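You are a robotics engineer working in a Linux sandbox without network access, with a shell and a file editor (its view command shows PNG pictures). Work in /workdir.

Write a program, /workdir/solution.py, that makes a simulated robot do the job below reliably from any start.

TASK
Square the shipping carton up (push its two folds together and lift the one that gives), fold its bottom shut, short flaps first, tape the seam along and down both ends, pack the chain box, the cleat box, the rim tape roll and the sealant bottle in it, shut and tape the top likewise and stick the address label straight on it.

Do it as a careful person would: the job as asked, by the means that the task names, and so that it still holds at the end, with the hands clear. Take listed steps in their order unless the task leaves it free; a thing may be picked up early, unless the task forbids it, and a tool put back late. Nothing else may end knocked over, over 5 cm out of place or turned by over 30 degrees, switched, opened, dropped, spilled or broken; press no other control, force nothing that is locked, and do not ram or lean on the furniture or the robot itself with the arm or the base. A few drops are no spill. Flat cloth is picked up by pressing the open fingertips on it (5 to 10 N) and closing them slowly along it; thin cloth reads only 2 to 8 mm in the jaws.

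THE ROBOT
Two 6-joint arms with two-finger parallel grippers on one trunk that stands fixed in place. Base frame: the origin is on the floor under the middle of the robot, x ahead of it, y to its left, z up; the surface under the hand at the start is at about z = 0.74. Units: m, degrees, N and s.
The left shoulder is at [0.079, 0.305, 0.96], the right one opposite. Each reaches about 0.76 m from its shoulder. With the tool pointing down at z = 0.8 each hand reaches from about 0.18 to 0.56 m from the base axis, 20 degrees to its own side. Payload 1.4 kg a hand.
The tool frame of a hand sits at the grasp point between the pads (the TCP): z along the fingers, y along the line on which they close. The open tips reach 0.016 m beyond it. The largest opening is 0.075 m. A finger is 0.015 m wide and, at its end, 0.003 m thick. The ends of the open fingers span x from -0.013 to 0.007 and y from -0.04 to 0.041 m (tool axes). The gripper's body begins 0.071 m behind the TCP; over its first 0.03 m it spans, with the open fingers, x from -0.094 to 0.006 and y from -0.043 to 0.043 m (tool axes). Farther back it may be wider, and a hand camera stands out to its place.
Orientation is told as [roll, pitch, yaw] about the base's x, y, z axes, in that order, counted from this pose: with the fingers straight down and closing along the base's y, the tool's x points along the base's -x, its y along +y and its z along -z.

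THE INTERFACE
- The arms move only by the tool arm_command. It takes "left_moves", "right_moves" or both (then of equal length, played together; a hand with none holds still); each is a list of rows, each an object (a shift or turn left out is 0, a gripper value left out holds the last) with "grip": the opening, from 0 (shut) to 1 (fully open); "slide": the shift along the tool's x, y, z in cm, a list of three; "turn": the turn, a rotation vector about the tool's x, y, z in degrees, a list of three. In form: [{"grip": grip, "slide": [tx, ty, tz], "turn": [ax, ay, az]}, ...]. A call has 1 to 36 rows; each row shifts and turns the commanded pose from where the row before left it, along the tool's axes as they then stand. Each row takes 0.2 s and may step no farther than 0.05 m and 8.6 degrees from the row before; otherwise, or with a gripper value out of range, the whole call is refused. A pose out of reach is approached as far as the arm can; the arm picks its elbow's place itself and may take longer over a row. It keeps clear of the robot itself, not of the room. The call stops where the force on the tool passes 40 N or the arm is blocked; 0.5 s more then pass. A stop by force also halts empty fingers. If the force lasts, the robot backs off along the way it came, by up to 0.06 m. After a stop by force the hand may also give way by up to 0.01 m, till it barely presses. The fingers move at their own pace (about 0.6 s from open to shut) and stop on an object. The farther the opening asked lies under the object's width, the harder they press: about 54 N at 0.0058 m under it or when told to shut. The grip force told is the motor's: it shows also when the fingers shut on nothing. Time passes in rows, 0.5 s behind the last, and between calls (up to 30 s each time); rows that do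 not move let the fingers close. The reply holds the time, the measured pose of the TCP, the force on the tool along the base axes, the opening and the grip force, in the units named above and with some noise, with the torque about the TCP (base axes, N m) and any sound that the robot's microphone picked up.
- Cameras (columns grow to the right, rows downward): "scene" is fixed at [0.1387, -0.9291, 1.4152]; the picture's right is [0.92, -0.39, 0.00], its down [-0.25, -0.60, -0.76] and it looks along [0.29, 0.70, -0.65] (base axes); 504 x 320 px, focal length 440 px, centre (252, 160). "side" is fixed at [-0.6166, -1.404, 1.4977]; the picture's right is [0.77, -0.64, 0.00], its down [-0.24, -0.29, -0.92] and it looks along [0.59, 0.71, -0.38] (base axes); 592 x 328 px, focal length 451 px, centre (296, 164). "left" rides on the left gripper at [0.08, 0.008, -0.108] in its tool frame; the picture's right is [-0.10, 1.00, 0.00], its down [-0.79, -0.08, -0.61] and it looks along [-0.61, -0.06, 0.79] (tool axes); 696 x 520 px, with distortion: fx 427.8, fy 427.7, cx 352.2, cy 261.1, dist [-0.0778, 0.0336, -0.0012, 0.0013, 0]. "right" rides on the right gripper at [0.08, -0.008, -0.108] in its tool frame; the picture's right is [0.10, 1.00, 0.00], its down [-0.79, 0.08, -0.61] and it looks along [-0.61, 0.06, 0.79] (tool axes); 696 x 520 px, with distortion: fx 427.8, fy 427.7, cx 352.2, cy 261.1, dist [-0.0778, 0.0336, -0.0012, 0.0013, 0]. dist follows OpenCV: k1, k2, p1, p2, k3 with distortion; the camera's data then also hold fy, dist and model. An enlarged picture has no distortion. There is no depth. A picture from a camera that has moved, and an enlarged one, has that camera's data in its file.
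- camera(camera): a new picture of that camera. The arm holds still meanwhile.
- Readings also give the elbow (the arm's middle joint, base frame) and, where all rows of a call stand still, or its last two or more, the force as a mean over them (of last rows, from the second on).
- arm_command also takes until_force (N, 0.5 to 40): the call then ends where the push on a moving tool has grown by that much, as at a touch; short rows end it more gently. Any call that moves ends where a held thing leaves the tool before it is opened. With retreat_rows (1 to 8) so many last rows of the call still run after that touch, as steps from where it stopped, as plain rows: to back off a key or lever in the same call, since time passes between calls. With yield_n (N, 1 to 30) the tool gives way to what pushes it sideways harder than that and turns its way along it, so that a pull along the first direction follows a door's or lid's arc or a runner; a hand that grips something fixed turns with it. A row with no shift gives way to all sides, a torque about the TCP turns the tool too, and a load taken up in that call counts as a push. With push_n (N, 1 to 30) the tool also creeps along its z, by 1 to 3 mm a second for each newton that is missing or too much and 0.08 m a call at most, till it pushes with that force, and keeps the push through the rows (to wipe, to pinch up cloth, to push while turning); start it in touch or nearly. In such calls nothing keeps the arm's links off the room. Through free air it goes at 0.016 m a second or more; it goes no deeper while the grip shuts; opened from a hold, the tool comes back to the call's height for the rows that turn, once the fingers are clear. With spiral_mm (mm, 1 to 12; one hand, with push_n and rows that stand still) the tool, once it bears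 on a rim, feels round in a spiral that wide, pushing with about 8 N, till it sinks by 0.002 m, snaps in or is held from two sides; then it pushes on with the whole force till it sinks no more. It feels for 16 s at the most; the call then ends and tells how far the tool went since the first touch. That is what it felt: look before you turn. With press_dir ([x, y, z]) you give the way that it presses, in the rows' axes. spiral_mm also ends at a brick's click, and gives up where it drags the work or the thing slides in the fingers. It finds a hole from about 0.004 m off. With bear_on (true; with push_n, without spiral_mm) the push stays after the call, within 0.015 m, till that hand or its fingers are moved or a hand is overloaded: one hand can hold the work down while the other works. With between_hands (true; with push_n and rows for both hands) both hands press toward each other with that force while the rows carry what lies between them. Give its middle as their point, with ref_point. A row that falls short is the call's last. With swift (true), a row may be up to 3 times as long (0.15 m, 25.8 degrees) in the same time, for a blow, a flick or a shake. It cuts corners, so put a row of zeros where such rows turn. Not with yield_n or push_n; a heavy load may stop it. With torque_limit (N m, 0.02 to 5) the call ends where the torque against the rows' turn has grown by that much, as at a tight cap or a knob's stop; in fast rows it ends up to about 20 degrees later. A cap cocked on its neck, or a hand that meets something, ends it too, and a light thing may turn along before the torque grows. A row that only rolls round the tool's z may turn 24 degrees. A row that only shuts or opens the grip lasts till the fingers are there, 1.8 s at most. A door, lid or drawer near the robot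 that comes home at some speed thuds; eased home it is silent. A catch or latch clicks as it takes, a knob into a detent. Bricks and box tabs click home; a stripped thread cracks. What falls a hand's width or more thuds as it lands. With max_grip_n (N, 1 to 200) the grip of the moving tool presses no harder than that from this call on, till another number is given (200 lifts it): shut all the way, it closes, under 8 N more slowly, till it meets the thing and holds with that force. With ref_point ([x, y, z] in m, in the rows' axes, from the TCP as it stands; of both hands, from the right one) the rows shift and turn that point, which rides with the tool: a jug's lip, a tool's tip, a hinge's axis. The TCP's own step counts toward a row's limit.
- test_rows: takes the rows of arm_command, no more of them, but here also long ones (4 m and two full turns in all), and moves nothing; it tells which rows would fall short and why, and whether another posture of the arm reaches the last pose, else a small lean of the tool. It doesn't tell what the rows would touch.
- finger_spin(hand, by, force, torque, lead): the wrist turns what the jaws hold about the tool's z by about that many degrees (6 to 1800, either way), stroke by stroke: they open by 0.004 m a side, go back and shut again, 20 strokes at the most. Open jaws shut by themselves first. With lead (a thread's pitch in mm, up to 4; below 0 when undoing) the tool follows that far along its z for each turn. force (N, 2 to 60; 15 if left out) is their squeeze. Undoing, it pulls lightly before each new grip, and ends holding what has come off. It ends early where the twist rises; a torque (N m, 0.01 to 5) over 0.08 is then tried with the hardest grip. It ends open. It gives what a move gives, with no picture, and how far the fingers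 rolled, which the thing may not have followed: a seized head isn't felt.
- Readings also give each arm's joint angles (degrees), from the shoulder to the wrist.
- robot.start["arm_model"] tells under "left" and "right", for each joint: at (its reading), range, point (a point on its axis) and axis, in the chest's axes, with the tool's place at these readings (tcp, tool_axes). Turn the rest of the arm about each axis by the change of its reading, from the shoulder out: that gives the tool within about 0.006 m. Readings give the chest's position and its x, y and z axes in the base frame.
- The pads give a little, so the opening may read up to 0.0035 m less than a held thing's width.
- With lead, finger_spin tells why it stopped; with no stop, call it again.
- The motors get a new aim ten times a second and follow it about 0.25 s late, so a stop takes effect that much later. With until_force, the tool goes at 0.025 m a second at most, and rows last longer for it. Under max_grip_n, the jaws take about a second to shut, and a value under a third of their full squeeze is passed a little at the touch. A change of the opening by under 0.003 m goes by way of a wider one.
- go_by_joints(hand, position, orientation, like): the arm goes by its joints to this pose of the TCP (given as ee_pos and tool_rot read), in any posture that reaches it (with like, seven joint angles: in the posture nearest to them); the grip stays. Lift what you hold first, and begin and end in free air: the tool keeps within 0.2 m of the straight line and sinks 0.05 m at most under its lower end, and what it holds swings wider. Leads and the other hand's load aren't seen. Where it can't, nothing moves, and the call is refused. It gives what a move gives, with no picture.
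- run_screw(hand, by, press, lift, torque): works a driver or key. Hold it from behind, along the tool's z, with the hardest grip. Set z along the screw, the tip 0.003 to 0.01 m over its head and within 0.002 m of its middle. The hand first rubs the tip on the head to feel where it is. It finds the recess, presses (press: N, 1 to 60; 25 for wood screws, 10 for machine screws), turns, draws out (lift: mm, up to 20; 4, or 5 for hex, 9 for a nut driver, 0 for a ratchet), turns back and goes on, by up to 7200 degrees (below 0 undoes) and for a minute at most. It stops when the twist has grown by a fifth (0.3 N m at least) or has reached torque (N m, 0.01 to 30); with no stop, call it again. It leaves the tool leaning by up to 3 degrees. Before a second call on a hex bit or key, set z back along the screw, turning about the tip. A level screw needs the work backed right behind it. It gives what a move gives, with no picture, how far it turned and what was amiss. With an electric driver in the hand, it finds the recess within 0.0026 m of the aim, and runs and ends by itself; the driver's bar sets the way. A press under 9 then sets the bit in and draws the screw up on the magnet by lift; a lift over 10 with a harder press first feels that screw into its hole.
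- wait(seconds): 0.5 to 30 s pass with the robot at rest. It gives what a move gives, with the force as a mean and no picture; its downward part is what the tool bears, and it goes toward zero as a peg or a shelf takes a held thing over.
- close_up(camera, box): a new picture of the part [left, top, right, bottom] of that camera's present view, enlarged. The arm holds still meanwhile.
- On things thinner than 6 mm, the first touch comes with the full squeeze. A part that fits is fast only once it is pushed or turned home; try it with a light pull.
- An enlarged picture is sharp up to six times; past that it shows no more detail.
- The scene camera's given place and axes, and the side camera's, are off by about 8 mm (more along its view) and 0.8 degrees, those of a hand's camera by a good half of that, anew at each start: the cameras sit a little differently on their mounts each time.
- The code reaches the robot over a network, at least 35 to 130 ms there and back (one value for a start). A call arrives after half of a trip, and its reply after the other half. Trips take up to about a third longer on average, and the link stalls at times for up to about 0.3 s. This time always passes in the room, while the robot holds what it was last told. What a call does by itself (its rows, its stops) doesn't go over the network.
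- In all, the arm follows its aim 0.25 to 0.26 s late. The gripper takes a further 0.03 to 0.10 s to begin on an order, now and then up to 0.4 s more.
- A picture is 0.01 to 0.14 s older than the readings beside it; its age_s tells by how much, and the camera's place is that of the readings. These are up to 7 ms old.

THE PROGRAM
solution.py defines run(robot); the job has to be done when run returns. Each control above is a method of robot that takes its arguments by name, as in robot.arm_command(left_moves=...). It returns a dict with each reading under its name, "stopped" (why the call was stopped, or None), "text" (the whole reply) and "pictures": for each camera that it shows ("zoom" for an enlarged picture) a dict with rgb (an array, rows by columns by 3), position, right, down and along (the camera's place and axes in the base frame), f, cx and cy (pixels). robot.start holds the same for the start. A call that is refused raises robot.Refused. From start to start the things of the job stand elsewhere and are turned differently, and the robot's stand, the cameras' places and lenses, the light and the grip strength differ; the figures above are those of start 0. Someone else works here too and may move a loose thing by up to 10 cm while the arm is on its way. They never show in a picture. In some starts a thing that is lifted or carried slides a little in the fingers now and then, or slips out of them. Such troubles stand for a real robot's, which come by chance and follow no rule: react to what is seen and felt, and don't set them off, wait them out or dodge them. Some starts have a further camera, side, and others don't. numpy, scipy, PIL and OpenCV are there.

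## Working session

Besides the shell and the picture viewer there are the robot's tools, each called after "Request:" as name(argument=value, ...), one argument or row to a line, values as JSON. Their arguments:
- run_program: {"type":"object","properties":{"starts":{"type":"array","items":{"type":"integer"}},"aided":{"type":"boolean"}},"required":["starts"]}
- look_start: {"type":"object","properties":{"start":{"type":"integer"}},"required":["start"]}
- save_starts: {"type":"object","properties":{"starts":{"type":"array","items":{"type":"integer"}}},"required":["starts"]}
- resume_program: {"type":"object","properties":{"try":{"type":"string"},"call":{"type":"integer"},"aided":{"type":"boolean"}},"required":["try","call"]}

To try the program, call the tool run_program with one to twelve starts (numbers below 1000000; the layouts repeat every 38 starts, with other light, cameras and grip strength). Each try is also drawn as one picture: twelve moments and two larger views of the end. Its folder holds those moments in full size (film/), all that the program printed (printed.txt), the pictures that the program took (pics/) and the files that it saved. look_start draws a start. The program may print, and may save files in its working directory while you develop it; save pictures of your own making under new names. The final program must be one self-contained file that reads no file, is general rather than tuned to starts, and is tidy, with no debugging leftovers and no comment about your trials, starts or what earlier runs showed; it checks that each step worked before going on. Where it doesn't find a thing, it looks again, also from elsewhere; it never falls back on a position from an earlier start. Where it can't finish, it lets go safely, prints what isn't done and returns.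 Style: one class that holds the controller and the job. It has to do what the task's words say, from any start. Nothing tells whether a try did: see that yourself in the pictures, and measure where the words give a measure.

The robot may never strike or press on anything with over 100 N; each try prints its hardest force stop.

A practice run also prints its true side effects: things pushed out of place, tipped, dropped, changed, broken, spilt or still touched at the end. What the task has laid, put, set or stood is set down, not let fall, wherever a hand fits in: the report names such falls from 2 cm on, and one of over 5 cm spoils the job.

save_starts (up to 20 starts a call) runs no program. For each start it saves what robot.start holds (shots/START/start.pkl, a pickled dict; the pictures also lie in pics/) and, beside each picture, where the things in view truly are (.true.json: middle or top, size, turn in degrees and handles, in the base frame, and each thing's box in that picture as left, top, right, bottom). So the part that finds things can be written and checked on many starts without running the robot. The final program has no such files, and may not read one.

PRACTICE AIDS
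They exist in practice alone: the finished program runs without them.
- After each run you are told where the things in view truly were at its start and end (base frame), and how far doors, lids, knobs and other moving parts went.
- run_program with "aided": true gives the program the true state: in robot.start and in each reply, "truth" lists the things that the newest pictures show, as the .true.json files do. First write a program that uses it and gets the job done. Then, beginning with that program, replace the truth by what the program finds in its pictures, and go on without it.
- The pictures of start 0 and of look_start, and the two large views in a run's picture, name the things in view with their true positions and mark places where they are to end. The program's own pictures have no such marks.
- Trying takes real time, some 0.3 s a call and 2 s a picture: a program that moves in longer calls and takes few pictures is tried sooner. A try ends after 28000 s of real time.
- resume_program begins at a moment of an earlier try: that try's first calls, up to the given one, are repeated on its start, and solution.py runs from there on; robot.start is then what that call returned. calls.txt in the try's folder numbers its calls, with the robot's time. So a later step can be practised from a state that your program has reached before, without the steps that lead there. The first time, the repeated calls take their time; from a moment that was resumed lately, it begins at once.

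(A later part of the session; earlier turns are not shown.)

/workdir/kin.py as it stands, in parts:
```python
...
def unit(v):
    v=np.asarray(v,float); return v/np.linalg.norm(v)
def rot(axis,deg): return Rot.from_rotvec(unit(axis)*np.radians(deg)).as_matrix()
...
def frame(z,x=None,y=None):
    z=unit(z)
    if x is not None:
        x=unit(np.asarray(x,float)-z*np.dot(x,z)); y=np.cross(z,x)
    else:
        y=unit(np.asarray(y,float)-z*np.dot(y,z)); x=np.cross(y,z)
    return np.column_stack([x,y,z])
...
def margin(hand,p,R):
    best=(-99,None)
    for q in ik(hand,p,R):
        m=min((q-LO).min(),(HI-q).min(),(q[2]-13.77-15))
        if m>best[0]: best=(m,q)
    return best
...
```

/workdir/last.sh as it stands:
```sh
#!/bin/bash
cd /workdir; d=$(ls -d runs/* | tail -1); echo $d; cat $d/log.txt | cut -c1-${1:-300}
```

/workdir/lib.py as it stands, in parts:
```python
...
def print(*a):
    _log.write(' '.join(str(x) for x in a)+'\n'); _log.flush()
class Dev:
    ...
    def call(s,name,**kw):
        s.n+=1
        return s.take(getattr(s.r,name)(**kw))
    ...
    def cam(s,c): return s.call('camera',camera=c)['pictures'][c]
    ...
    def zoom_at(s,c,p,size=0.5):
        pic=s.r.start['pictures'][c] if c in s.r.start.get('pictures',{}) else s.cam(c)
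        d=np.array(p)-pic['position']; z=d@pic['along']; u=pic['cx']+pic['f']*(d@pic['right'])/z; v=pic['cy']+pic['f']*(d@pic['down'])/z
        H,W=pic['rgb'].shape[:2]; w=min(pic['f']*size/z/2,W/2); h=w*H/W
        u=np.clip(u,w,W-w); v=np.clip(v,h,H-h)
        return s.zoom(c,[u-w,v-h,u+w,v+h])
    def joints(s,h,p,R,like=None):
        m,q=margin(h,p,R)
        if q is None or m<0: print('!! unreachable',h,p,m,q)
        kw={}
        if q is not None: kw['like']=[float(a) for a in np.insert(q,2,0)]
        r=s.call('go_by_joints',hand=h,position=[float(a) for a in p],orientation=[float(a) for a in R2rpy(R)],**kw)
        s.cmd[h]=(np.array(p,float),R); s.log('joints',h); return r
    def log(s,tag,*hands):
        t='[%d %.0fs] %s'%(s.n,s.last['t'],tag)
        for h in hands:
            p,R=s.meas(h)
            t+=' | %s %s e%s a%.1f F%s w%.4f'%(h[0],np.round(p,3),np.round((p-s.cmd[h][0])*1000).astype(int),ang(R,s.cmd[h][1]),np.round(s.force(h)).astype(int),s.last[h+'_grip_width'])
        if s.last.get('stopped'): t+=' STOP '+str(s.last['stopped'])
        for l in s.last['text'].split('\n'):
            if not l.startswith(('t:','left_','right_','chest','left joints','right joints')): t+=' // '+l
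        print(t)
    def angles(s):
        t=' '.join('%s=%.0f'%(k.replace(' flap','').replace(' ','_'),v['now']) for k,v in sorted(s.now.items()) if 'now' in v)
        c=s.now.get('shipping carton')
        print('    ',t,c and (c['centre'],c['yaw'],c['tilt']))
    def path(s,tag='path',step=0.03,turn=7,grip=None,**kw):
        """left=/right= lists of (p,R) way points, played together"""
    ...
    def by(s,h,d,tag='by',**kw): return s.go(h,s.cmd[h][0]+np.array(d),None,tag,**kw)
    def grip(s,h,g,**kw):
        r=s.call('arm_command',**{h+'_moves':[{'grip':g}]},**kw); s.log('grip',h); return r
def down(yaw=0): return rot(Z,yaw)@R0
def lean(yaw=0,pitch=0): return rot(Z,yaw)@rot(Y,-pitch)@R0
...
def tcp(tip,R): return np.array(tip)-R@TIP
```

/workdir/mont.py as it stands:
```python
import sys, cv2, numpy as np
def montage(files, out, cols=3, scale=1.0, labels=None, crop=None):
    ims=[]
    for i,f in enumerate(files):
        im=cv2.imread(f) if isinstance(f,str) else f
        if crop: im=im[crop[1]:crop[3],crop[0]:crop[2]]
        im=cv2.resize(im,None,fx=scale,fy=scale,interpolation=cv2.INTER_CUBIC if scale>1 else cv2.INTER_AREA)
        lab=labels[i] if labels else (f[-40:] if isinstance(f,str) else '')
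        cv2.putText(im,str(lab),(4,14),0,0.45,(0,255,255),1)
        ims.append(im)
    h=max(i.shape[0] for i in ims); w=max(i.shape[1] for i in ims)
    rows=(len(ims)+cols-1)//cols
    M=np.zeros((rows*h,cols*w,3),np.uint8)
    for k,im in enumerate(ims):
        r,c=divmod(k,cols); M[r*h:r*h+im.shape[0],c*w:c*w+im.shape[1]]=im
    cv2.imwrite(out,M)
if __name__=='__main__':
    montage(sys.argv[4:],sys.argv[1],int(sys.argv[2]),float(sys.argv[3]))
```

```bash
cd /workdir; d=$(ls -d runs/* | tail -1); ./last.sh; python3 mont.py tmp/m.png 3 0.9 $(ls $d/pics/*zoom.png)
```

```text
runs/009_start37
[1 1s] path | l [0.311 0.125 0.978] e[0 0 0] a0.1 F[0 1 0] w0.0000 | r [ 0.336 -0.208  0.978] e[0 0 0] a0.1 F[0 0 0] w0.0000
[2 2s] joints | l [ 0.506 -0.038  0.821] e[ 1  0 -1] a0.2 F[-2  0  1] w0.0000
[3 4s] joints | r [ 0.504 -0.454  0.808] e[-2 -6 -4] a0.9 F[-2  2  0] w0.0000
[4 5s] path | l [ 0.508 -0.039  0.766] e[ 2 -1 20] a0.6 F[0 0 0] w0.0000 | r [ 0.506 -0.452  0.762] e[ 0 -4 15] a0.4 F[ 1  0 -1] w0.0000 STOP stopped in row 5 (left hand): the force on the tool passed its limit at 40 N (the readings are from after the stop); the commanded pose is now the measured on
     back_bottom=0 back_wall=178 left_bottom=0 left_top=0 left_wall=2 right_bottom=-0 right_top=-0 right_wall=2 ([0.515, -0.165, 0.742], -90.0, 0)
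[6 7s] path | l [ 0.508 -0.045  0.764] e[ 3  8 17] a1.1 F[-3  3  7] w0.0000 | r [ 0.511 -0.426  0.759] e[  5 -18   9] a3.0 F[ 0 -6  4] w0.0000 // stops so far: 1, the hardest at 40 N
     back_bottom=0 back_wall=178 left_bottom=0 left_top=0 left_wall=2 right_bottom=-0 right_top=-0 right_wall=2 ([0.515, -0.159, 0.742], -90.0, 0)
     back_bottom=0 back_wall=178 left_bottom=0 left_top=0 left_wall=2 right_bottom=-0 right_top=-0 right_wall=2 ([0.515, -0.159, 0.742], -89.0, 0)
[8 8s] go | r [ 0.51  -0.413  0.766] e[  4 -27  -7] a5.2 F[ 1 -6 -1] w0.0000 // stops so far: 1, the hardest at 40 N
     back_bottom=0 back_wall=178 front_bottom=0 left_bottom=0 left_top=0 left_wall=2 right_bottom=-0 right_top=-0 right_wall=2 ([0.516, -0.148, 0.743], -90.0, 1)
[9 10s] go | r [ 0.512 -0.408  0.79 ] e[  6 -29  -7] a6.0 F[ 0 -5 -1] w0.0000 // stops so far: 1, the hardest at 40 N
     back_bottom=0 back_wall=178 front_bottom=0 left_bottom=0 left_top=0 left_wall=2 right_bottom=-0 right_top=-0 right_wall=2 ([0.519, -0.145, 0.75], -90.0, 5)
     back_bottom=0 back_wall=178 front_bottom=0 left_bottom=0 left_top=0 left_wall=2 right_bottom=-0 right_top=-0 right_wall=2 ([0.519, -0.145, 0.75], -90.0, 5)
[11 11s] go | r [ 0.512 -0.404  0.822] e[  5 -26  -7] a5.5 F[ 0 -5  0] w0.0000 // stops so far: 1, the hardest at 40 N
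     back_bottom=0 back_wall=178 front_bottom=0 left_bottom=0 left_top=0 left_wall=2 right_bottom=-0 right_top=-0 right_wall=2 ([0.518, -0.144, 0.76], -90.0, 10)
[12 12s] go | r [ 0.515 -0.389  0.854] e[  9 -36  -2] a7.1 F[ 1 -7  1] w0.0000 // stops so far: 1, the hardest at 40 N
     back_bottom=0 back_wall=178 front_bottom=0 left_bottom=0 left_top=0 left_wall=2 right_bottom=-0 right_top=-0 right_wall=2 ([0.523, -0.135, 0.769], -91.0, 15)
     back_bottom=0 back_wall=178 front_bottom=0 left_bottom=0 left_top=0 left_wall=2 right_bottom=-0 right_top=-0 right_wall=2 ([0.523, -0.135, 0.769], -91.0, 15)
[14 14s] go | r [ 0.522 -0.364  0.881] e[ 15 -53   0] a11.0 F[-1 -9  3] w0.0000 // stops so far: 1, the hardest at 40 N
     back_wall=178 front_bottom=0 front_top=0 left_bottom=0 left_top=0 left_wall=2 right_bottom=-0 right_top=-0 right_wall=2 ([0.531, -0.12, 0.777], -91.0, 20)
[15 16s] go | r [ 0.531 -0.339  0.895] e[ 25 -76   5] a15.6 F[ -1 -16   5] w0.0000 // stops so far: 1, the hardest at 40 N
     back_wall=178 front_bottom=0 left_bottom=0 left_top=0 left_wall=2 right_bottom=-0 right_top=-0 right_wall=2 ([0.538, -0.102, 0.78], -90.0, 22)
     back_wall=178 front_bottom=0 left_bottom=0 left_top=0 left_wall=2 right_bottom=-0 right_top=-0 right_wall=2 ([0.538, -0.102, 0.78], -90.0, 22)
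[17 17s] go | r [ 0.54  -0.337  0.887] e[  34 -121    6] a25.0 F[ -4 -23   8] w0.0000 // stops so far: 1, the hardest at 40 N
     back_bottom=0 back_wall=178 left_bottom=0 left_top=1 left_wall=2 right_bottom=-0 right_top=-0 right_wall=2 ([0.542, -0.104, 0.778], -89.0, 20)
[18 19s] go | r [ 0.572 -0.342  0.879] e[  65 -168   22] a37.3 F[0 0 0] w0.0000 STOP stopped in row 5 (right hand): the arm was blocked (hand on something outside); the commanded pose is now the measured one // stops so far: 2, the hardest at 40 N // stopped in row 5 (right hand): the arm was blocke
     back_wall=178 front_bottom=1 front_top=-0 left_bottom=-0 left_top=0 left_wall=2 right_top=1 right_wall=2 ([0.548, -0.117, 0.742], -89.0, 0)
     back_wall=178 front_bottom=1 front_top=-0 left_bottom=-0 left_top=0 left_wall=2 right_top=1 right_wall=2 ([0.548, -0.117, 0.742], -89.0, 0)
[20 21s] by | r [ 0.569 -0.486  0.9  ] e[-2  5 -9] a3.1 F[-2  1 -1] w0.0000 // stops so far: 2, the hardest at 40 N
     front_bottom=1 front_top=-0 left_bottom=-0 left_top=0 left_wall=2 right_top=1 right_wall=2 ([0.548, -0.117, 0.742], -89.0, 0)
     front_bottom=1 front_top=-0 left_bottom=-0 left_top=0 left_wall=2 right_top=1 right_wall=2 ([0.548, -0.117, 0.742], -89.0, 0)
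     front_bottom=1 front_top=-0 left_bottom=-0 left_top=0 left_wall=2 right_top=1 right_wall=2 ([0.548, -0.117, 0.742], -89.0, 0)
```

View /workdir/tmp/m.png

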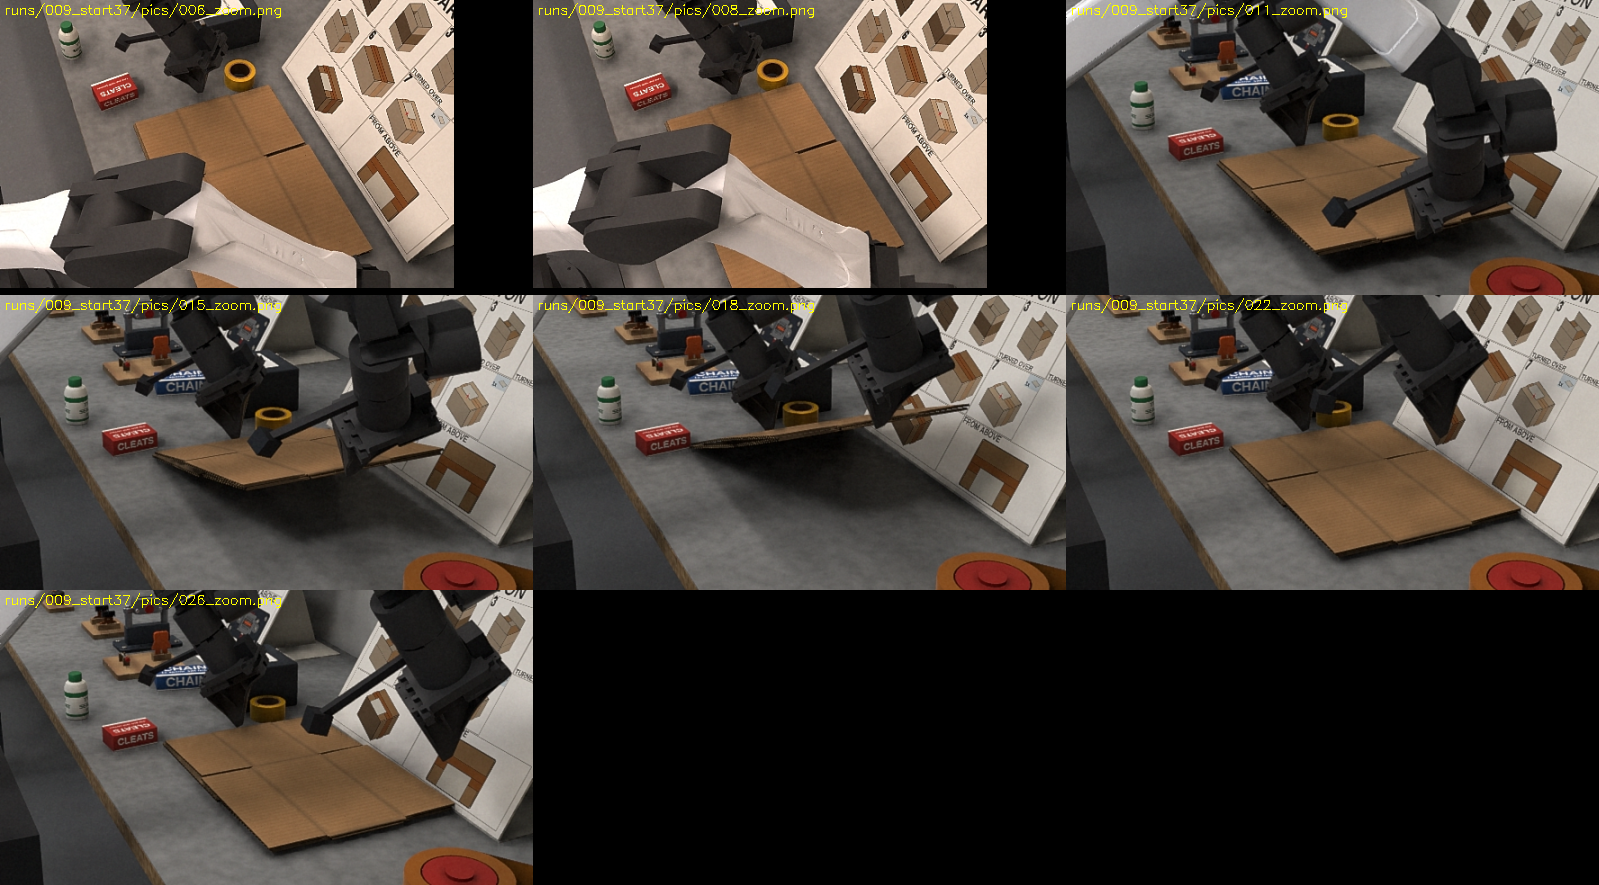

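```bash
cd /workdir; python3 - <<'EOF'
s=open('lib.py').read()
s=s.replace("""        t='[%d %.0fs] %s'%(s.n,s.last['t'],tag)""","""        t='[%d %.0fs] %s'%(s.n,s.last['t'],tag)
        with open('rec.pkl','ab') as f: pickle.dump((s.n,tag,dict(s.cmd),{k:v for k,v in s.last.items() if k not in('pictures','text','arm_model')}),f)""")
s=s.replace("'left joints','right joints')","'left joints','right joints','stops so far','stopped in')")
s=s.replace("t+=' STOP '+str(s.last['stopped'])","t+=' STOP '+str(s.last['stopped'])[:90]")
s=s.replace("""t=' '.join('%s=%.0f'%(k.replace(' flap','').replace(' ','_'),v['now']) for k,v in sorted(s.now.items()) if 'now' in v)""","""t=' '.join('%s=%.0f'%(k[0]+k.split()[1][0].upper(),v['now']) for k,v in sorted(s.now.items(),key=lambda a:a[0].split()[1:]) if 'now' in v)""")
s=s.replace("""    def grip(s,h,g""","""    def land(s,h,dist=0.04,f=4,d=(0,0,-1)):
        return s.by(h,unit(d)*dist,'land',step=0.004,until_force=f)
    def grip(s,h,g""")
open('lib.py','w').write(s)
EOF
cat > solution.py <<'EOF'
import sys; sys.path.insert(0,'/workdir')
from lib import *
def run(robot):
    d=Dev(robot)
    C=[0.5,-0.2,0.8]
    d.zoom_at('side',[0.45,-0.42,0.745],0.2)
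    RL=frame([0.3,-0.62,-0.72],x=[-0.6,0.8,0]); RR=frame([0.35,0.55,-0.75],x=[-1,0,0])
    d.path(left=[d.cmd['left']],right=[d.cmd['right']],grip={'left':0,'right':0})
    d.joints('left',tcp([0.515,-0.045,0.78],RL),RL)
    d.joints('right',tcp([0.515,-0.44,0.78],RR),RR)
    d.land('left',0.06); d.land('right',0.06)
    d.zoom_at('scene',[0.5,-0.06,0.75],0.2); d.angles()
    d.zoom_at('side',[0.5,-0.42,0.75],0.25); d.angles()
    pl,pr=d.cmd['left'][0],d.cmd['right'][0]
    for k in range(1,8):
        e=0.01+0.016*k
        d.path(left=[(pl+[0.002*k,-e,-0.002*k],RL)],right=[(pr+[-0.004*k,e+0.005,-0.002*k],RR)],step=0.005); d.angles()
        if k in (3,5,7):
            d.zoom_at('scene',[0.5,-0.06,0.75],0.2); d.zoom_at('side',[0.5,-0.32,0.75],0.45)
EOF
```

```text
(no output)
```

Request:
run_program(
  starts=[37],
  aided=true,
)

```text
start 37: the program ran to its end; ended at 20 s after 21 calls; force stops 0; side effects: carton right is still touched; carton left is still touched; picture: runs/010_start37/film.png
truly, at the start (base frame, m): shipping carton middle [0.515, -0.165, 0.742], turned -90.0 degrees; chain box middle [0.539, 0.225, 0.754], turned -13.0 degrees; shipping carton inside top [0.468, -0.165, 0.818], turned -90.0 degrees; cleat box middle [0.376, 0.013, 0.753], turned -174.0 degrees; rim tape roll middle [0.598, -0.029, 0.753], turned -8.0 degrees; sealant bottle middle [0.329, 0.147, 0.777], turned -115.0 degrees; address label middle [0.59, 0.11, 0.815], turned -90.0 degrees; shipping carton front bottom flap middle [0.424, -0.165, 0.742], turned to 0.0 degrees (shut 90.0, open 0.0); shipping carton left bottom flap middle [0.428, -0.135, 0.748], turned to 0.0 degrees (shut 90.0, open 0.0); shipping carton back bottom flap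 middle [0.424, -0.315, 0.751], turned to 0.0 degrees (shut 90.0, open 0.0); shipping carton right bottom flap middle [0.428, -0.345, 0.744], turned to -0.0 degrees (shut 90.0, open 0.0); shipping carton left wall middle [0.515, -0.135, 0.748], turned to 2.0 degrees (shut 90.0, open 0.0); shipping carton back wall middle [0.515, -0.315, 0.751], turned to 178.0 degrees (shut 90.0, open 0.0); shipping carton right wall middle [0.515, -0.345, 0.744], turned to 2.0 degrees (shut 90.0, open 0.0); pad pin middle [0.465, 0.348, 0.766], turned 14.0 degrees; shipping carton left top flap middle [0.602, -0.135, 0.748], turned to 0.0 degrees (shut 90.0, open 0.0)
truly, at the end (base frame, m): shipping carton middle [0.543, -0.121, 0.742], turned -97.0 degrees; chain box middle [0.539, 0.225, 0.754], turned -13.0 degrees; shipping carton inside top [0.496, -0.115, 0.818], turned -97.0 degrees; cleat box middle [0.376, 0.013, 0.753], turned -174.0 degrees; rim tape roll middle [0.603, 0.006, 0.753], turned -3.0 degrees; sealant bottle middle [0.329, 0.147, 0.777], turned -115.0 degrees; address label middle [0.59, 0.11, 0.815], turned -90.0 degrees; shipping carton left wall middle [0.547, -0.091, 0.748], turned to 2.0 degrees (shut 90.0, open 0.0); shipping carton right wall middle [0.522, -0.3, 0.744], turned to 2.0 degrees (shut 90.0, open 0.0); shipping carton front top flap middle [0.634, -0.132, 0.742], turned to 0.1 degrees (shut 90.0, open 0.0); shipping carton left top flap middle [0.634, -0.102, 0.748], turned to 0.0 degrees (shut 90.0, open 0.0); shipping carton front bottom flap middle [0.452, -0.11, 0.742], turned to 0.1 degrees (shut 90.0, open 0.0); shipping carton left bottom flap middle [0.46, -0.081, 0.748], turned to 0.0 degrees (shut 90.0, open 0.0); shipping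 carton back wall middle [0.525, -0.27, 0.751], turned to 178.0 degrees (shut 90.0, open 0.0); shipping carton right bottom flap middle [0.435, -0.289, 0.744], turned to -0.0 degrees (shut 90.0, open 0.0); shipping carton right top flap middle [0.609, -0.31, 0.744], turned to -0.0 degrees (shut 90.0, open 0.0)
truly, parts that move: shipping carton front bottom flap turns from 90 (shut) to 0 (open) degrees: 0 at the start, 0 to 0.1 on the way, 0.1 at the end; shipping carton left bottom flap turns from 90 (shut) to 0 (open) degrees: 0 at the start, 0 to 0 on the way, 0 at the end; shipping carton back bottom flap turns from 90 (shut) to 0 (open) degrees: 0 at the start, 0 to 0 on the way, 0 at the end; shipping carton right bottom flap turns from 90 (shut) to 0 (open) degrees: -0 at the start, -0 to -0 on the way, -0 at the end; shipping carton left wall turns from 90 (shut) to 0 (open) degrees: 2 at the start, 2 to 2 on the way, 2 at the end; shipping carton back wall turns from 90 (shut) to 0 (open) degrees: 178 at the start, 178 to 178 on the way, 178 at the end; shipping carton right wall turns from 90 (shut) to 0 (open) degrees: 2 at the start, 2 to 2 on the way, 2 at the end; shipping carton left top flap turns from 90 (shut) to 0 (open) degrees: 0 at the start, 0 to 0 on the way, 0 at the end
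```

```bash
cd /workdir; d=$(ls -d runs/* | tail -1); ./last.sh; python3 mont.py tmp/m.png 3 0.9 $(ls $d/pics/*zoom.png)
```

```text
runs/010_start37
[2 1s] path | l [0.311 0.125 0.978] e[0 0 0] a0.1 F[0 1 0] w0.0000 | r [ 0.336 -0.208  0.978] e[0 0 0] a0.1 F[0 0 0] w0.0000
[3 2s] joints | l [ 0.507 -0.032  0.785] e[-2  1 -5] a0.4 F[-2  0  0] w0.0000
[4 4s] joints | r [ 0.505 -0.454  0.788] e[-2 -6 -3] a0.8 F[1 0 0] w0.0000
[5 6s] land | l [ 0.509 -0.034  0.767] e[ 1  0 37] a0.1 F[-1  0  0] w0.0000 STOP stopped in row 9 (left hand): the force on the tool changed by as much as was asked; the c
[6 9s] land | r [ 0.507 -0.452  0.758] e[ 0 -4 27] a0.5 F[ 1 -2  1] w0.0000 STOP stopped in row 11 (right hand): the force on the tool changed by as much as was asked; the
     rB=-0 lB=0 bB=0 rT=-0 lT=0 rW=2 lW=2 bW=178 ([0.515, -0.165, 0.742], -90.0, 0)
     rB=-0 lB=0 bB=0 rT=-0 lT=0 rW=2 lW=2 bW=178 ([0.515, -0.165, 0.742], -90.0, 0)
[9 11s] path | l [ 0.513 -0.057  0.768] e[2 3 3] a0.3 F[-1  2  0] w0.0000 | r [ 0.504 -0.432  0.759] e[  2 -11   3] a1.8 F[ 0 -3  2] w0.0000
     rB=-0 lB=0 bB=0 lT=0 rT=-0 rW=2 lW=2 bW=178 ([0.516, -0.163, 0.742], -90.0, 0)
[10 12s] path | l [ 0.521 -0.06   0.769] e[ 8 15  6] a2.3 F[-2  5  4] w0.0000 | r [ 0.504 -0.429  0.759] e[  5 -24   5] a4.0 F[-1 -6  3] w0.0000
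     rB=-0 lB=0 bB=0 lT=0 rT=-0 fT=0 lW=2 rW=2 bW=178 ([0.522, -0.163, 0.742], -91.0, 0)
[11 14s] path | l [ 0.53  -0.066  0.771] e[15 26 10] a4.4 F[-4  8  6] w0.0000 | r [ 0.504 -0.428  0.759] e[  9 -38   7] a6.6 F[-1 -9  6] w0.0000
     rB=-0 lB=0 bB=0 lT=0 rT=-0 fT=0 lW=2 rW=2 bW=178 ([0.529, -0.164, 0.742], -93.0, 0)
[14 15s] path | l [ 0.534 -0.093  0.776] e[17 14 17] a3.7 F[-1  3  2] w0.0000 | r [ 0.503 -0.414  0.76 ] e[ 13 -41   9] a7.9 F[ -3 -10  12] w0.0000
     lB=0 rB=-0 fB=0 lT=0 fT=0 rT=-0 lW=2 rW=2 bW=178 ([0.536, -0.152, 0.742], -95.0, 0)
[15 17s] path | l [ 0.534 -0.119  0.778] e[15  5 21] a2.8 F[0 1 2] w0.0000 | r [ 0.501 -0.393  0.76 ] e[ 14 -36  11] a6.8 F[-1 -7  6] w0.0000
     lB=0 fB=0 rB=-0 lT=0 fT=0 rT=-0 lW=2 rW=2 bW=178 ([0.539, -0.131, 0.742], -96.0, 0)
[18 18s] path | l [ 0.539 -0.136  0.778] e[18  4 23] a3.4 F[0 2 2] w0.0000 | r [ 0.501 -0.388  0.76 ] e[ 19 -47  13] a8.6 F[ -2 -10   7] w0.0000
     lB=0 fB=0 rB=-0 lT=0 fT=0 rT=-0 lW=2 rW=2 bW=178 ([0.541, -0.127, 0.742], -96.0, 0)
[19 19s] path | l [ 0.543 -0.151  0.78 ] e[20  5 26] a3.9 F[0 2 2] w0.0000 | r [ 0.501 -0.38   0.76 ] e[ 22 -55  16] a10.5 F[ -2 -10   9] w0.0000
     fB=0 lB=0 rB=-0 fT=0 lT=0 rT=-0 lW=2 rW=2 bW=178 ([0.543, -0.121, 0.742], -97.0, 0)
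```

View /workdir/tmp/m.png

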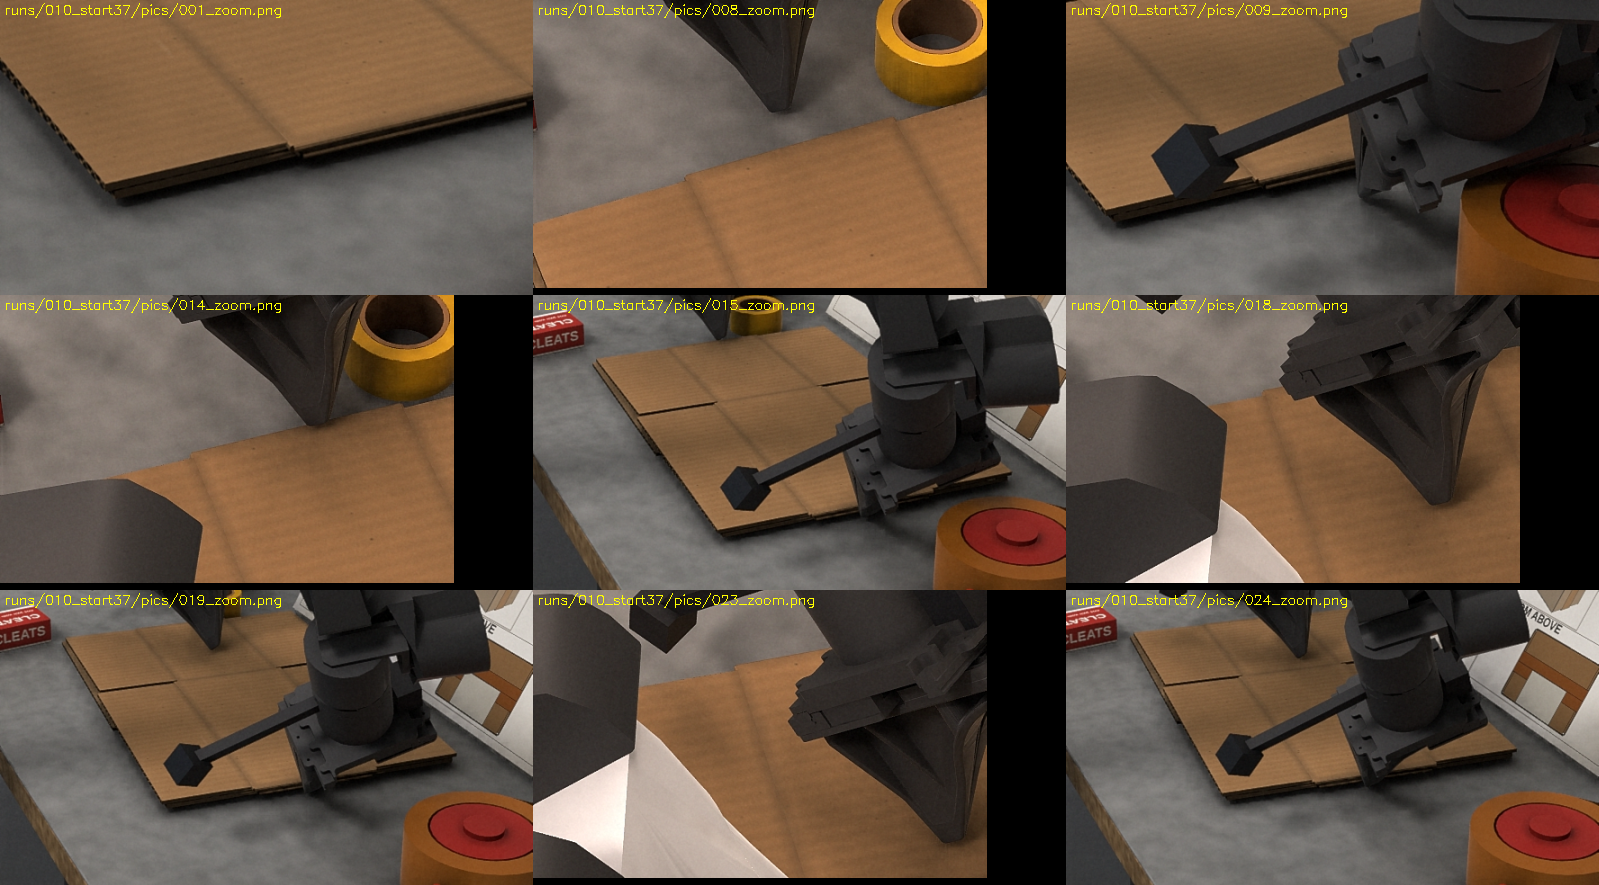

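```bash
cd /workdir; cat >> lib.py <<'EOF'
CAMPOS={'left':np.array([0.08,0.008,-0.108]),'right':np.array([0.08,-0.008,-0.108])}
def view_pose(h,target,dist,az,el,roll=0,off=22):
    """camera at dist from target, looking along azimuth az, el degrees from straight down"""
    w=rot(Z,az)@rot(Y,-el)@(-Z)
    R=rot(w,roll)@lean(az,el-off)
    return np.array(target)-w*dist-R@CAMPOS[h],R
EOF
cat > solution.py <<'EOF'
import sys; sys.path.insert(0,'/workdir')
from lib import *
def run(robot):
    d=Dev(robot); rng=np.random.default_rng(1)
    c=d.truth['shipping carton']; u=rot(Z,c['yaw'])@X
    mid=np.array(c['centre'])+u*0.075
    out=[]
    d.joints('left',[0.25,0.35,0.98],down(0))
    for h in ('right','left'):
        n=0
        while n<16:
            p,R=view_pose(h,mid+rng.normal(0,0.03,3)*[1,1,0],rng.uniform(0.3,0.55),rng.uniform(-100,70),rng.uniform(5,65),rng.uniform(-50,50))
            m,q=margin(h,p,R)
            if m<6 or p[2]<0.87 or p[0]<0.2 or p[0]>0.5 or (h=='right' and p[1]>0.05): continue
            try: d.joints(h,p,R)
            except robot.Refused as e: print(e); continue
            r=d.call('wait',seconds=0.5); d.log('w',h)
            pic=d.cam(h); n+=1
            out.append((h,{k:v for k,v in r.items() if k not in('pictures','text')},pic))
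        d.joints(h,[0.22,-0.5 if h=='right' else 0.35,0.98],down(0))
    pickle.dump((c,robot.start['arm_model'],out),open('cal.pkl','wb'))
EOF
```

```text
(no output)
```

Request:
run_program(
  starts=[37,23,10],
  aided=true,
)

```text
start 37: the program ran to its end; ended at 82 s after 99 calls; force stops 0; side effects: none; picture: runs/011_start37/film.png
truly, at the start (base frame, m): shipping carton middle [0.515, -0.165, 0.742], turned -90.0 degrees; chain box middle [0.539, 0.225, 0.754], turned -13.0 degrees; shipping carton inside top [0.468, -0.165, 0.818], turned -90.0 degrees; cleat box middle [0.376, 0.013, 0.753], turned -174.0 degrees; rim tape roll middle [0.598, -0.029, 0.753], turned -8.0 degrees; sealant bottle middle [0.329, 0.147, 0.777], turned -115.0 degrees; address label middle [0.59, 0.11, 0.815], turned -90.0 degrees; shipping carton front bottom flap middle [0.424, -0.165, 0.742], turned to 0.0 degrees (shut 90.0, open 0.0); shipping carton left bottom flap middle [0.428, -0.135, 0.748], turned to 0.0 degrees (shut 90.0, open 0.0); shipping carton back bottom flap middle [0.424, -0.315, 0.751], turned to 0.0 degrees (shut 90.0, open 0.0); shipping carton right bottom flap middle [0.428, -0.345, 0.744], turned to -0.0 degrees (shut 90.0, open 0.0); shipping carton left wall middle [0.515, -0.135, 0.748], turned to 2.0 degrees (shut 90.0, open 0.0); shipping carton back wall middle [0.515, -0.315, 0.751], turned to 178.0 degrees (shut 90.0, open 0.0); shipping carton right wall middle [0.515, -0.345, 0.744], turned to 2.0 degrees (shut 90.0, open 0.0); pad pin middle [0.465, 0.348, 0.766], turned 14.0 degrees; shipping carton left top flap middle [0.602, -0.135, 0.748], turned to 0.0 degrees (shut 90.0, open 0.0)
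truly, at the end (base frame, m): shipping carton middle [0.515, -0.165, 0.742], turned -90.0 degrees; chain box middle [0.539, 0.225, 0.754], turned -13.0 degrees; shipping carton inside top [0.468, -0.165, 0.818], turned -90.0 degrees; cleat box middle [0.376, 0.013, 0.753], turned -174.0 degrees; rim tape roll middle [0.598, -0.029, 0.753], turned -8.0 degrees; sealant bottle middle [0.329, 0.147, 0.777], turned -115.0 degrees; address label middle [0.59, 0.11, 0.815], turned -90.0 degrees; shipping carton right bottom flap middle [0.428, -0.345, 0.744], turned to -0.0 degrees (shut 90.0, open 0.0); shipping carton back bottom flap middle [0.424, -0.315, 0.751], turned to 0.0 degrees (shut 90.0, open 0.0); pin board middle [0.5, 0.345, 0.754], turned -90.0 degrees; transport wedge middle [0.535, 0.344, 0.779], turned -90.0 degrees; red tape gun middle [0.509, -0.576, 0.769], turned 10.0 degrees; shipping carton right wall middle [0.515, -0.345, 0.744], turned to 2.0 degrees (shut 90.0, open 0.0); shipping carton back wall middle [0.515, -0.315, 0.751], turned to 178.0 degrees (shut 90.0, open 0.0)
truly, parts that move: shipping carton front bottom flap turns from 90 (shut) to 0 (open) degrees: 0 at the start, 0 to 0 on the way, 0 at the end; shipping carton left bottom flap turns from 90 (shut) to 0 (open) degrees: 0 at the start, 0 to 0 on the way, 0 at the end; shipping carton back bottom flap turns from 90 (shut) to 0 (open) degrees: 0 at the start, 0 to 0 on the way, 0 at the end; shipping carton right bottom flap turns from 90 (shut) to 0 (open) degrees: -0 at the start, -0 to -0 on the way, -0 at the end; shipping carton left wall turns from 90 (shut) to 0 (open) degrees: 2 at the start, 2 to 2 on the way, 2 at the end; shipping carton back wall turns from 90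 (shut) to 0 (open) degrees: 178 at the start, 178 to 178 on the way, 178 at the end; shipping carton right wall turns from 90 (shut) to 0 (open) degrees: 2 at the start, 2 to 2 on the way, 2 at the end; shipping carton left top flap turns from 90 (shut) to 0 (open) degrees: 0 at the start, 0 to 0 on the way, 0 at the end

start 23: the program ran to its end; ended at 89 s after 99 calls; force stops 0; side effects: none; picture: runs/011_start23/film.png
truly, at the start (base frame, m): shipping carton middle [0.465, -0.115, 0.742], turned -90.0 degrees; chain box middle [0.407, 0.277, 0.754], turned 17.0 degrees; shipping carton inside top [0.418, -0.115, 0.818], turned -90.0 degrees; cleat box middle [0.291, 0.105, 0.753], turned 88.0 degrees; rim tape roll middle [0.548, 0.022, 0.753], turned -80.0 degrees; sealant bottle middle [0.297, -0.045, 0.777], turned -79.0 degrees; address label middle [0.54, 0.16, 0.815], turned -90.0 degrees; shipping carton left bottom flap middle [0.378, -0.085, 0.748], turned to 0.0 degrees (shut 90.0, open 0.0); shipping carton front bottom flap middle [0.374, -0.115, 0.742], turned to 0.0 degrees (shut 90.0, open 0.0); pad pin middle [0.415, 0.399, 0.766], turned 14.0 degrees; shipping carton back bottom flap middle [0.374, -0.265, 0.751], turned to 0.0 degrees (shut 90.0, open 0.0); shipping carton left wall middle [0.465, -0.085, 0.748], turned to 2.0 degrees (shut 90.0, open 0.0); transport wedge middle [0.485, 0.394, 0.779], turned -90.0 degrees; pin board middle [0.45, 0.395, 0.754], turned -90.0 degrees; shipping carton back wall middle [0.465, -0.265, 0.751], turned to 178.0 degrees (shut 90.0, open 0.0); shipping carton right wall middle [0.465, -0.295, 0.744], turned to 2.0 degrees (shut 90.0, open 0.0)
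truly, at the end (base frame, m): shipping carton middle [0.465, -0.115, 0.742], turned -90.0 degrees; chain box middle [0.407, 0.277, 0.754], turned 17.0 degrees; shipping carton inside top [0.418, -0.115, 0.818], turned -90.0 degrees; cleat box middle [0.291, 0.105, 0.753], turned 88.0 degrees; rim tape roll middle [0.548, 0.022, 0.753], turned -80.0 degrees; sealant bottle middle [0.297, -0.045, 0.777], turned -79.0 degrees; address label middle [0.54, 0.16, 0.815], turned -90.0 degrees; transport wedge middle [0.485, 0.394, 0.779], turned -90.0 degrees; pin board middle [0.45, 0.395, 0.754], turned -90.0 degrees; red tape gun middle [0.459, -0.526, 0.769], turned 10.0 degrees; shipping carton right bottom flap middle [0.378, -0.295, 0.744], turned to -0.0 degrees (shut 90.0, open 0.0); shipping carton back bottom flap middle [0.374, -0.265, 0.751], turned to 0.0 degrees (shut 90.0, open 0.0); shipping carton right wall middle [0.465, -0.295, 0.744], turned to 2.0 degrees (shut 90.0, open 0.0); shipping carton back wall middle [0.465, -0.265, 0.751], turned to 178.0 degrees (shut 90.0, open 0.0); label feeder middle [0.566, 0.16, 0.777], turned -90.0 degrees
truly, parts that move: shipping carton left bottom flap turns from 90 (shut) to 0 (open) degrees: 0 at the start, 0 to 0 on the way, 0 at the end; shipping carton front bottom flap turns from 90 (shut) to 0 (open) degrees: 0 at the start, 0 to 0 on the way, 0 at the end; shipping carton back bottom flap turns from 90 (shut) to 0 (open) degrees: 0 at the start, 0 to 0 on the way, 0 at the end; shipping carton left wall turns from 90 (shut) to 0 (open) degrees: 2 at the start, 2 to 2 on the way, 2 at the end; shipping carton back wall turns from 90 (shut) to 0 (open) degrees: 178 at the start, 178 to 178 on the way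, 178 at the end; shipping carton right wall turns from 90 (shut) to 0 (open) degrees: 2 at the start, 2 to 2 on the way, 2 at the end; shipping carton left top flap turns from 90 (shut) to 0 (open) degrees: 0 at the start, 0 to 0 on the way, 0 at the end; shipping carton front top flap turns from 90 (shut) to 0 (open) degrees: 0 at the start, 0 to 0 on the way, 0 at the end

start 10: the program ran to its end; ended at 88 s after 99 calls; force stops 0; side effects: none; picture: runs/011_start10/film.png
truly, at the start (base frame, m): shipping carton middle [0.465, -0.165, 0.742], turned -90.0 degrees; chain box middle [0.32, 0.016, 0.754], turned -93.0 degrees; shipping carton inside top [0.418, -0.165, 0.818], turned -90.0 degrees; cleat box middle [0.499, -0.002, 0.753], turned -91.0 degrees; rim tape roll middle [0.281, 0.138, 0.753], turned 92.0 degrees; sealant bottle middle [0.377, 0.242, 0.777], turned 80.0 degrees; address label middle [0.54, 0.11, 0.815], turned -90.0 degrees; shipping carton left bottom flap middle [0.378, -0.135, 0.748], turned to 0.0 degrees (shut 90.0, open 0.0); shipping carton front bottom flap middle [0.374, -0.165, 0.742], turned to 0.0 degrees (shut 90.0, open 0.0); shipping carton left wall middle [0.465, -0.135, 0.748], turned to 2.0 degrees (shut 90.0, open 0.0); shipping carton back bottom flap middle [0.374, -0.315, 0.751], turned to 0.0 degrees (shut 90.0, open 0.0); pad pin middle [0.415, 0.348, 0.766], turned 14.0 degrees; label feeder middle [0.566, 0.11, 0.777], turned -90.0 degrees; shipping carton right bottom flap middle [0.378, -0.345, 0.744], turned to -0.0 degrees (shut 90.0, open 0.0); transport wedge middle [0.485, 0.344, 0.779], turned -90.0 degrees; pin board middle [0.45, 0.345, 0.754], turned -90.0 degrees
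truly, at the end (base frame, m): shipping carton middle [0.465, -0.165, 0.742], turned -90.0 degrees; chain box middle [0.32, 0.016, 0.754], turned -93.0 degrees; shipping carton inside top [0.418, -0.165, 0.818], turned -90.0 degrees; cleat box middle [0.499, -0.002, 0.753], turned -91.0 degrees; rim tape roll middle [0.281, 0.138, 0.753], turned 92.0 degrees; sealant bottle middle [0.377, 0.242, 0.777], turned 80.0 degrees; address label middle [0.54, 0.11, 0.815], turned -90.0 degrees; shipping carton right bottom flap middle [0.378, -0.345, 0.744], turned to -0.0 degrees (shut 90.0, open 0.0); transport wedge middle [0.485, 0.344, 0.779], turned -90.0 degrees; pin board middle [0.45, 0.345, 0.754], turned -90.0 degrees; shipping carton back bottom flap middle [0.374, -0.315, 0.751], turned to 0.0 degrees (shut 90.0, open 0.0); red tape gun middle [0.459, -0.576, 0.769], turned 10.0 degrees; shipping carton right wall middle [0.465, -0.345, 0.744], turned to 2.0 degrees (shut 90.0, open 0.0); shipping carton back wall middle [0.465, -0.315, 0.751], turned to 178.0 degrees (shut 90.0, open 0.0); pad board middle [0.45, 0.615, 0.752], turned -90.0 degrees; shipping carton right top flap middle [0.552, -0.345, 0.744], turned to -0.0 degrees (shut 90.0, open 0.0)
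truly, parts that move: shipping carton left bottom flap turns from 90 (shut) to 0 (open) degrees: 0 at the start, 0 to 0 on the way, 0 at the end; shipping carton front bottom flap turns from 90 (shut) to 0 (open) degrees: 0 at the start, 0 to 0 on the way, 0 at the end; shipping carton left wall turns from 90 (shut) to 0 (open) degrees: 2 at the start, 2 to 2 on the way, 2 at the end; shipping carton back bottom flap turns from 90 (shut) to 0 (open) degrees: 0 at the start, 0 to 0 on the way, 0 at the end; shipping carton right bottom flap turns from 90 (shut) to 0 (open) degrees: -0 at the start, -0 to -0 on the way, -0 at the end; shipping carton back wall turns from 90 (shut) to 0 (open) degrees: 178 at the start, 178 to 178 on the way, 178 at the end; shipping carton left top flap turns from 90 (shut) to 0 (open) degrees: 0 at the start, 0 to 0 on the way, 0 at the end; shipping carton front top flap turns from 90 (shut) to 0 (open) degrees: 0 at the start, 0 to 0 on the way, 0 at the end
```

```bash
cd /workdir; ls -la --time-style=full-iso runs/01[1-3]*/ | grep -E "cal|runs|log"; d=runs/011_start37; python3 mont.py tmp/m.png 6 0.4 $(ls $d/pics/*right.png | tail -16) $(ls $d/pics/*left.png | tail -14)
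```

```text
runs/011_start10/:
-rw-r--r--  1 agent agent 34892744 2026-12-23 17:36:40.307935829 +0000 cal.pkl
-rw-r--r--  1 agent agent     1810 1970-01-01 00:00:00.000000000 +0000 calls.txt
-rw-r--r--  1 agent agent     5009 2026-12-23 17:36:40.275935831 +0000 log.txt
runs/011_start23/:
-rw-r--r--  1 agent agent 34892208 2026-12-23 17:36:44.455935643 +0000 cal.pkl
-rw-r--r--  1 agent agent     1810 1970-01-01 00:00:00.000000000 +0000 calls.txt
-rw-r--r--  1 agent agent     5018 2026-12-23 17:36:44.415935645 +0000 log.txt
runs/011_start37/:
-rw-r--r--  1 agent agent 34892895 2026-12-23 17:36:35.799936032 +0000 cal.pkl
-rw-r--r--  1 agent agent     1810 1970-01-01 00:00:00.000000000 +0000 calls.txt
-rw-r--r--  1 agent agent     5003 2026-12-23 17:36:35.695936036 +0000 log.txt
```

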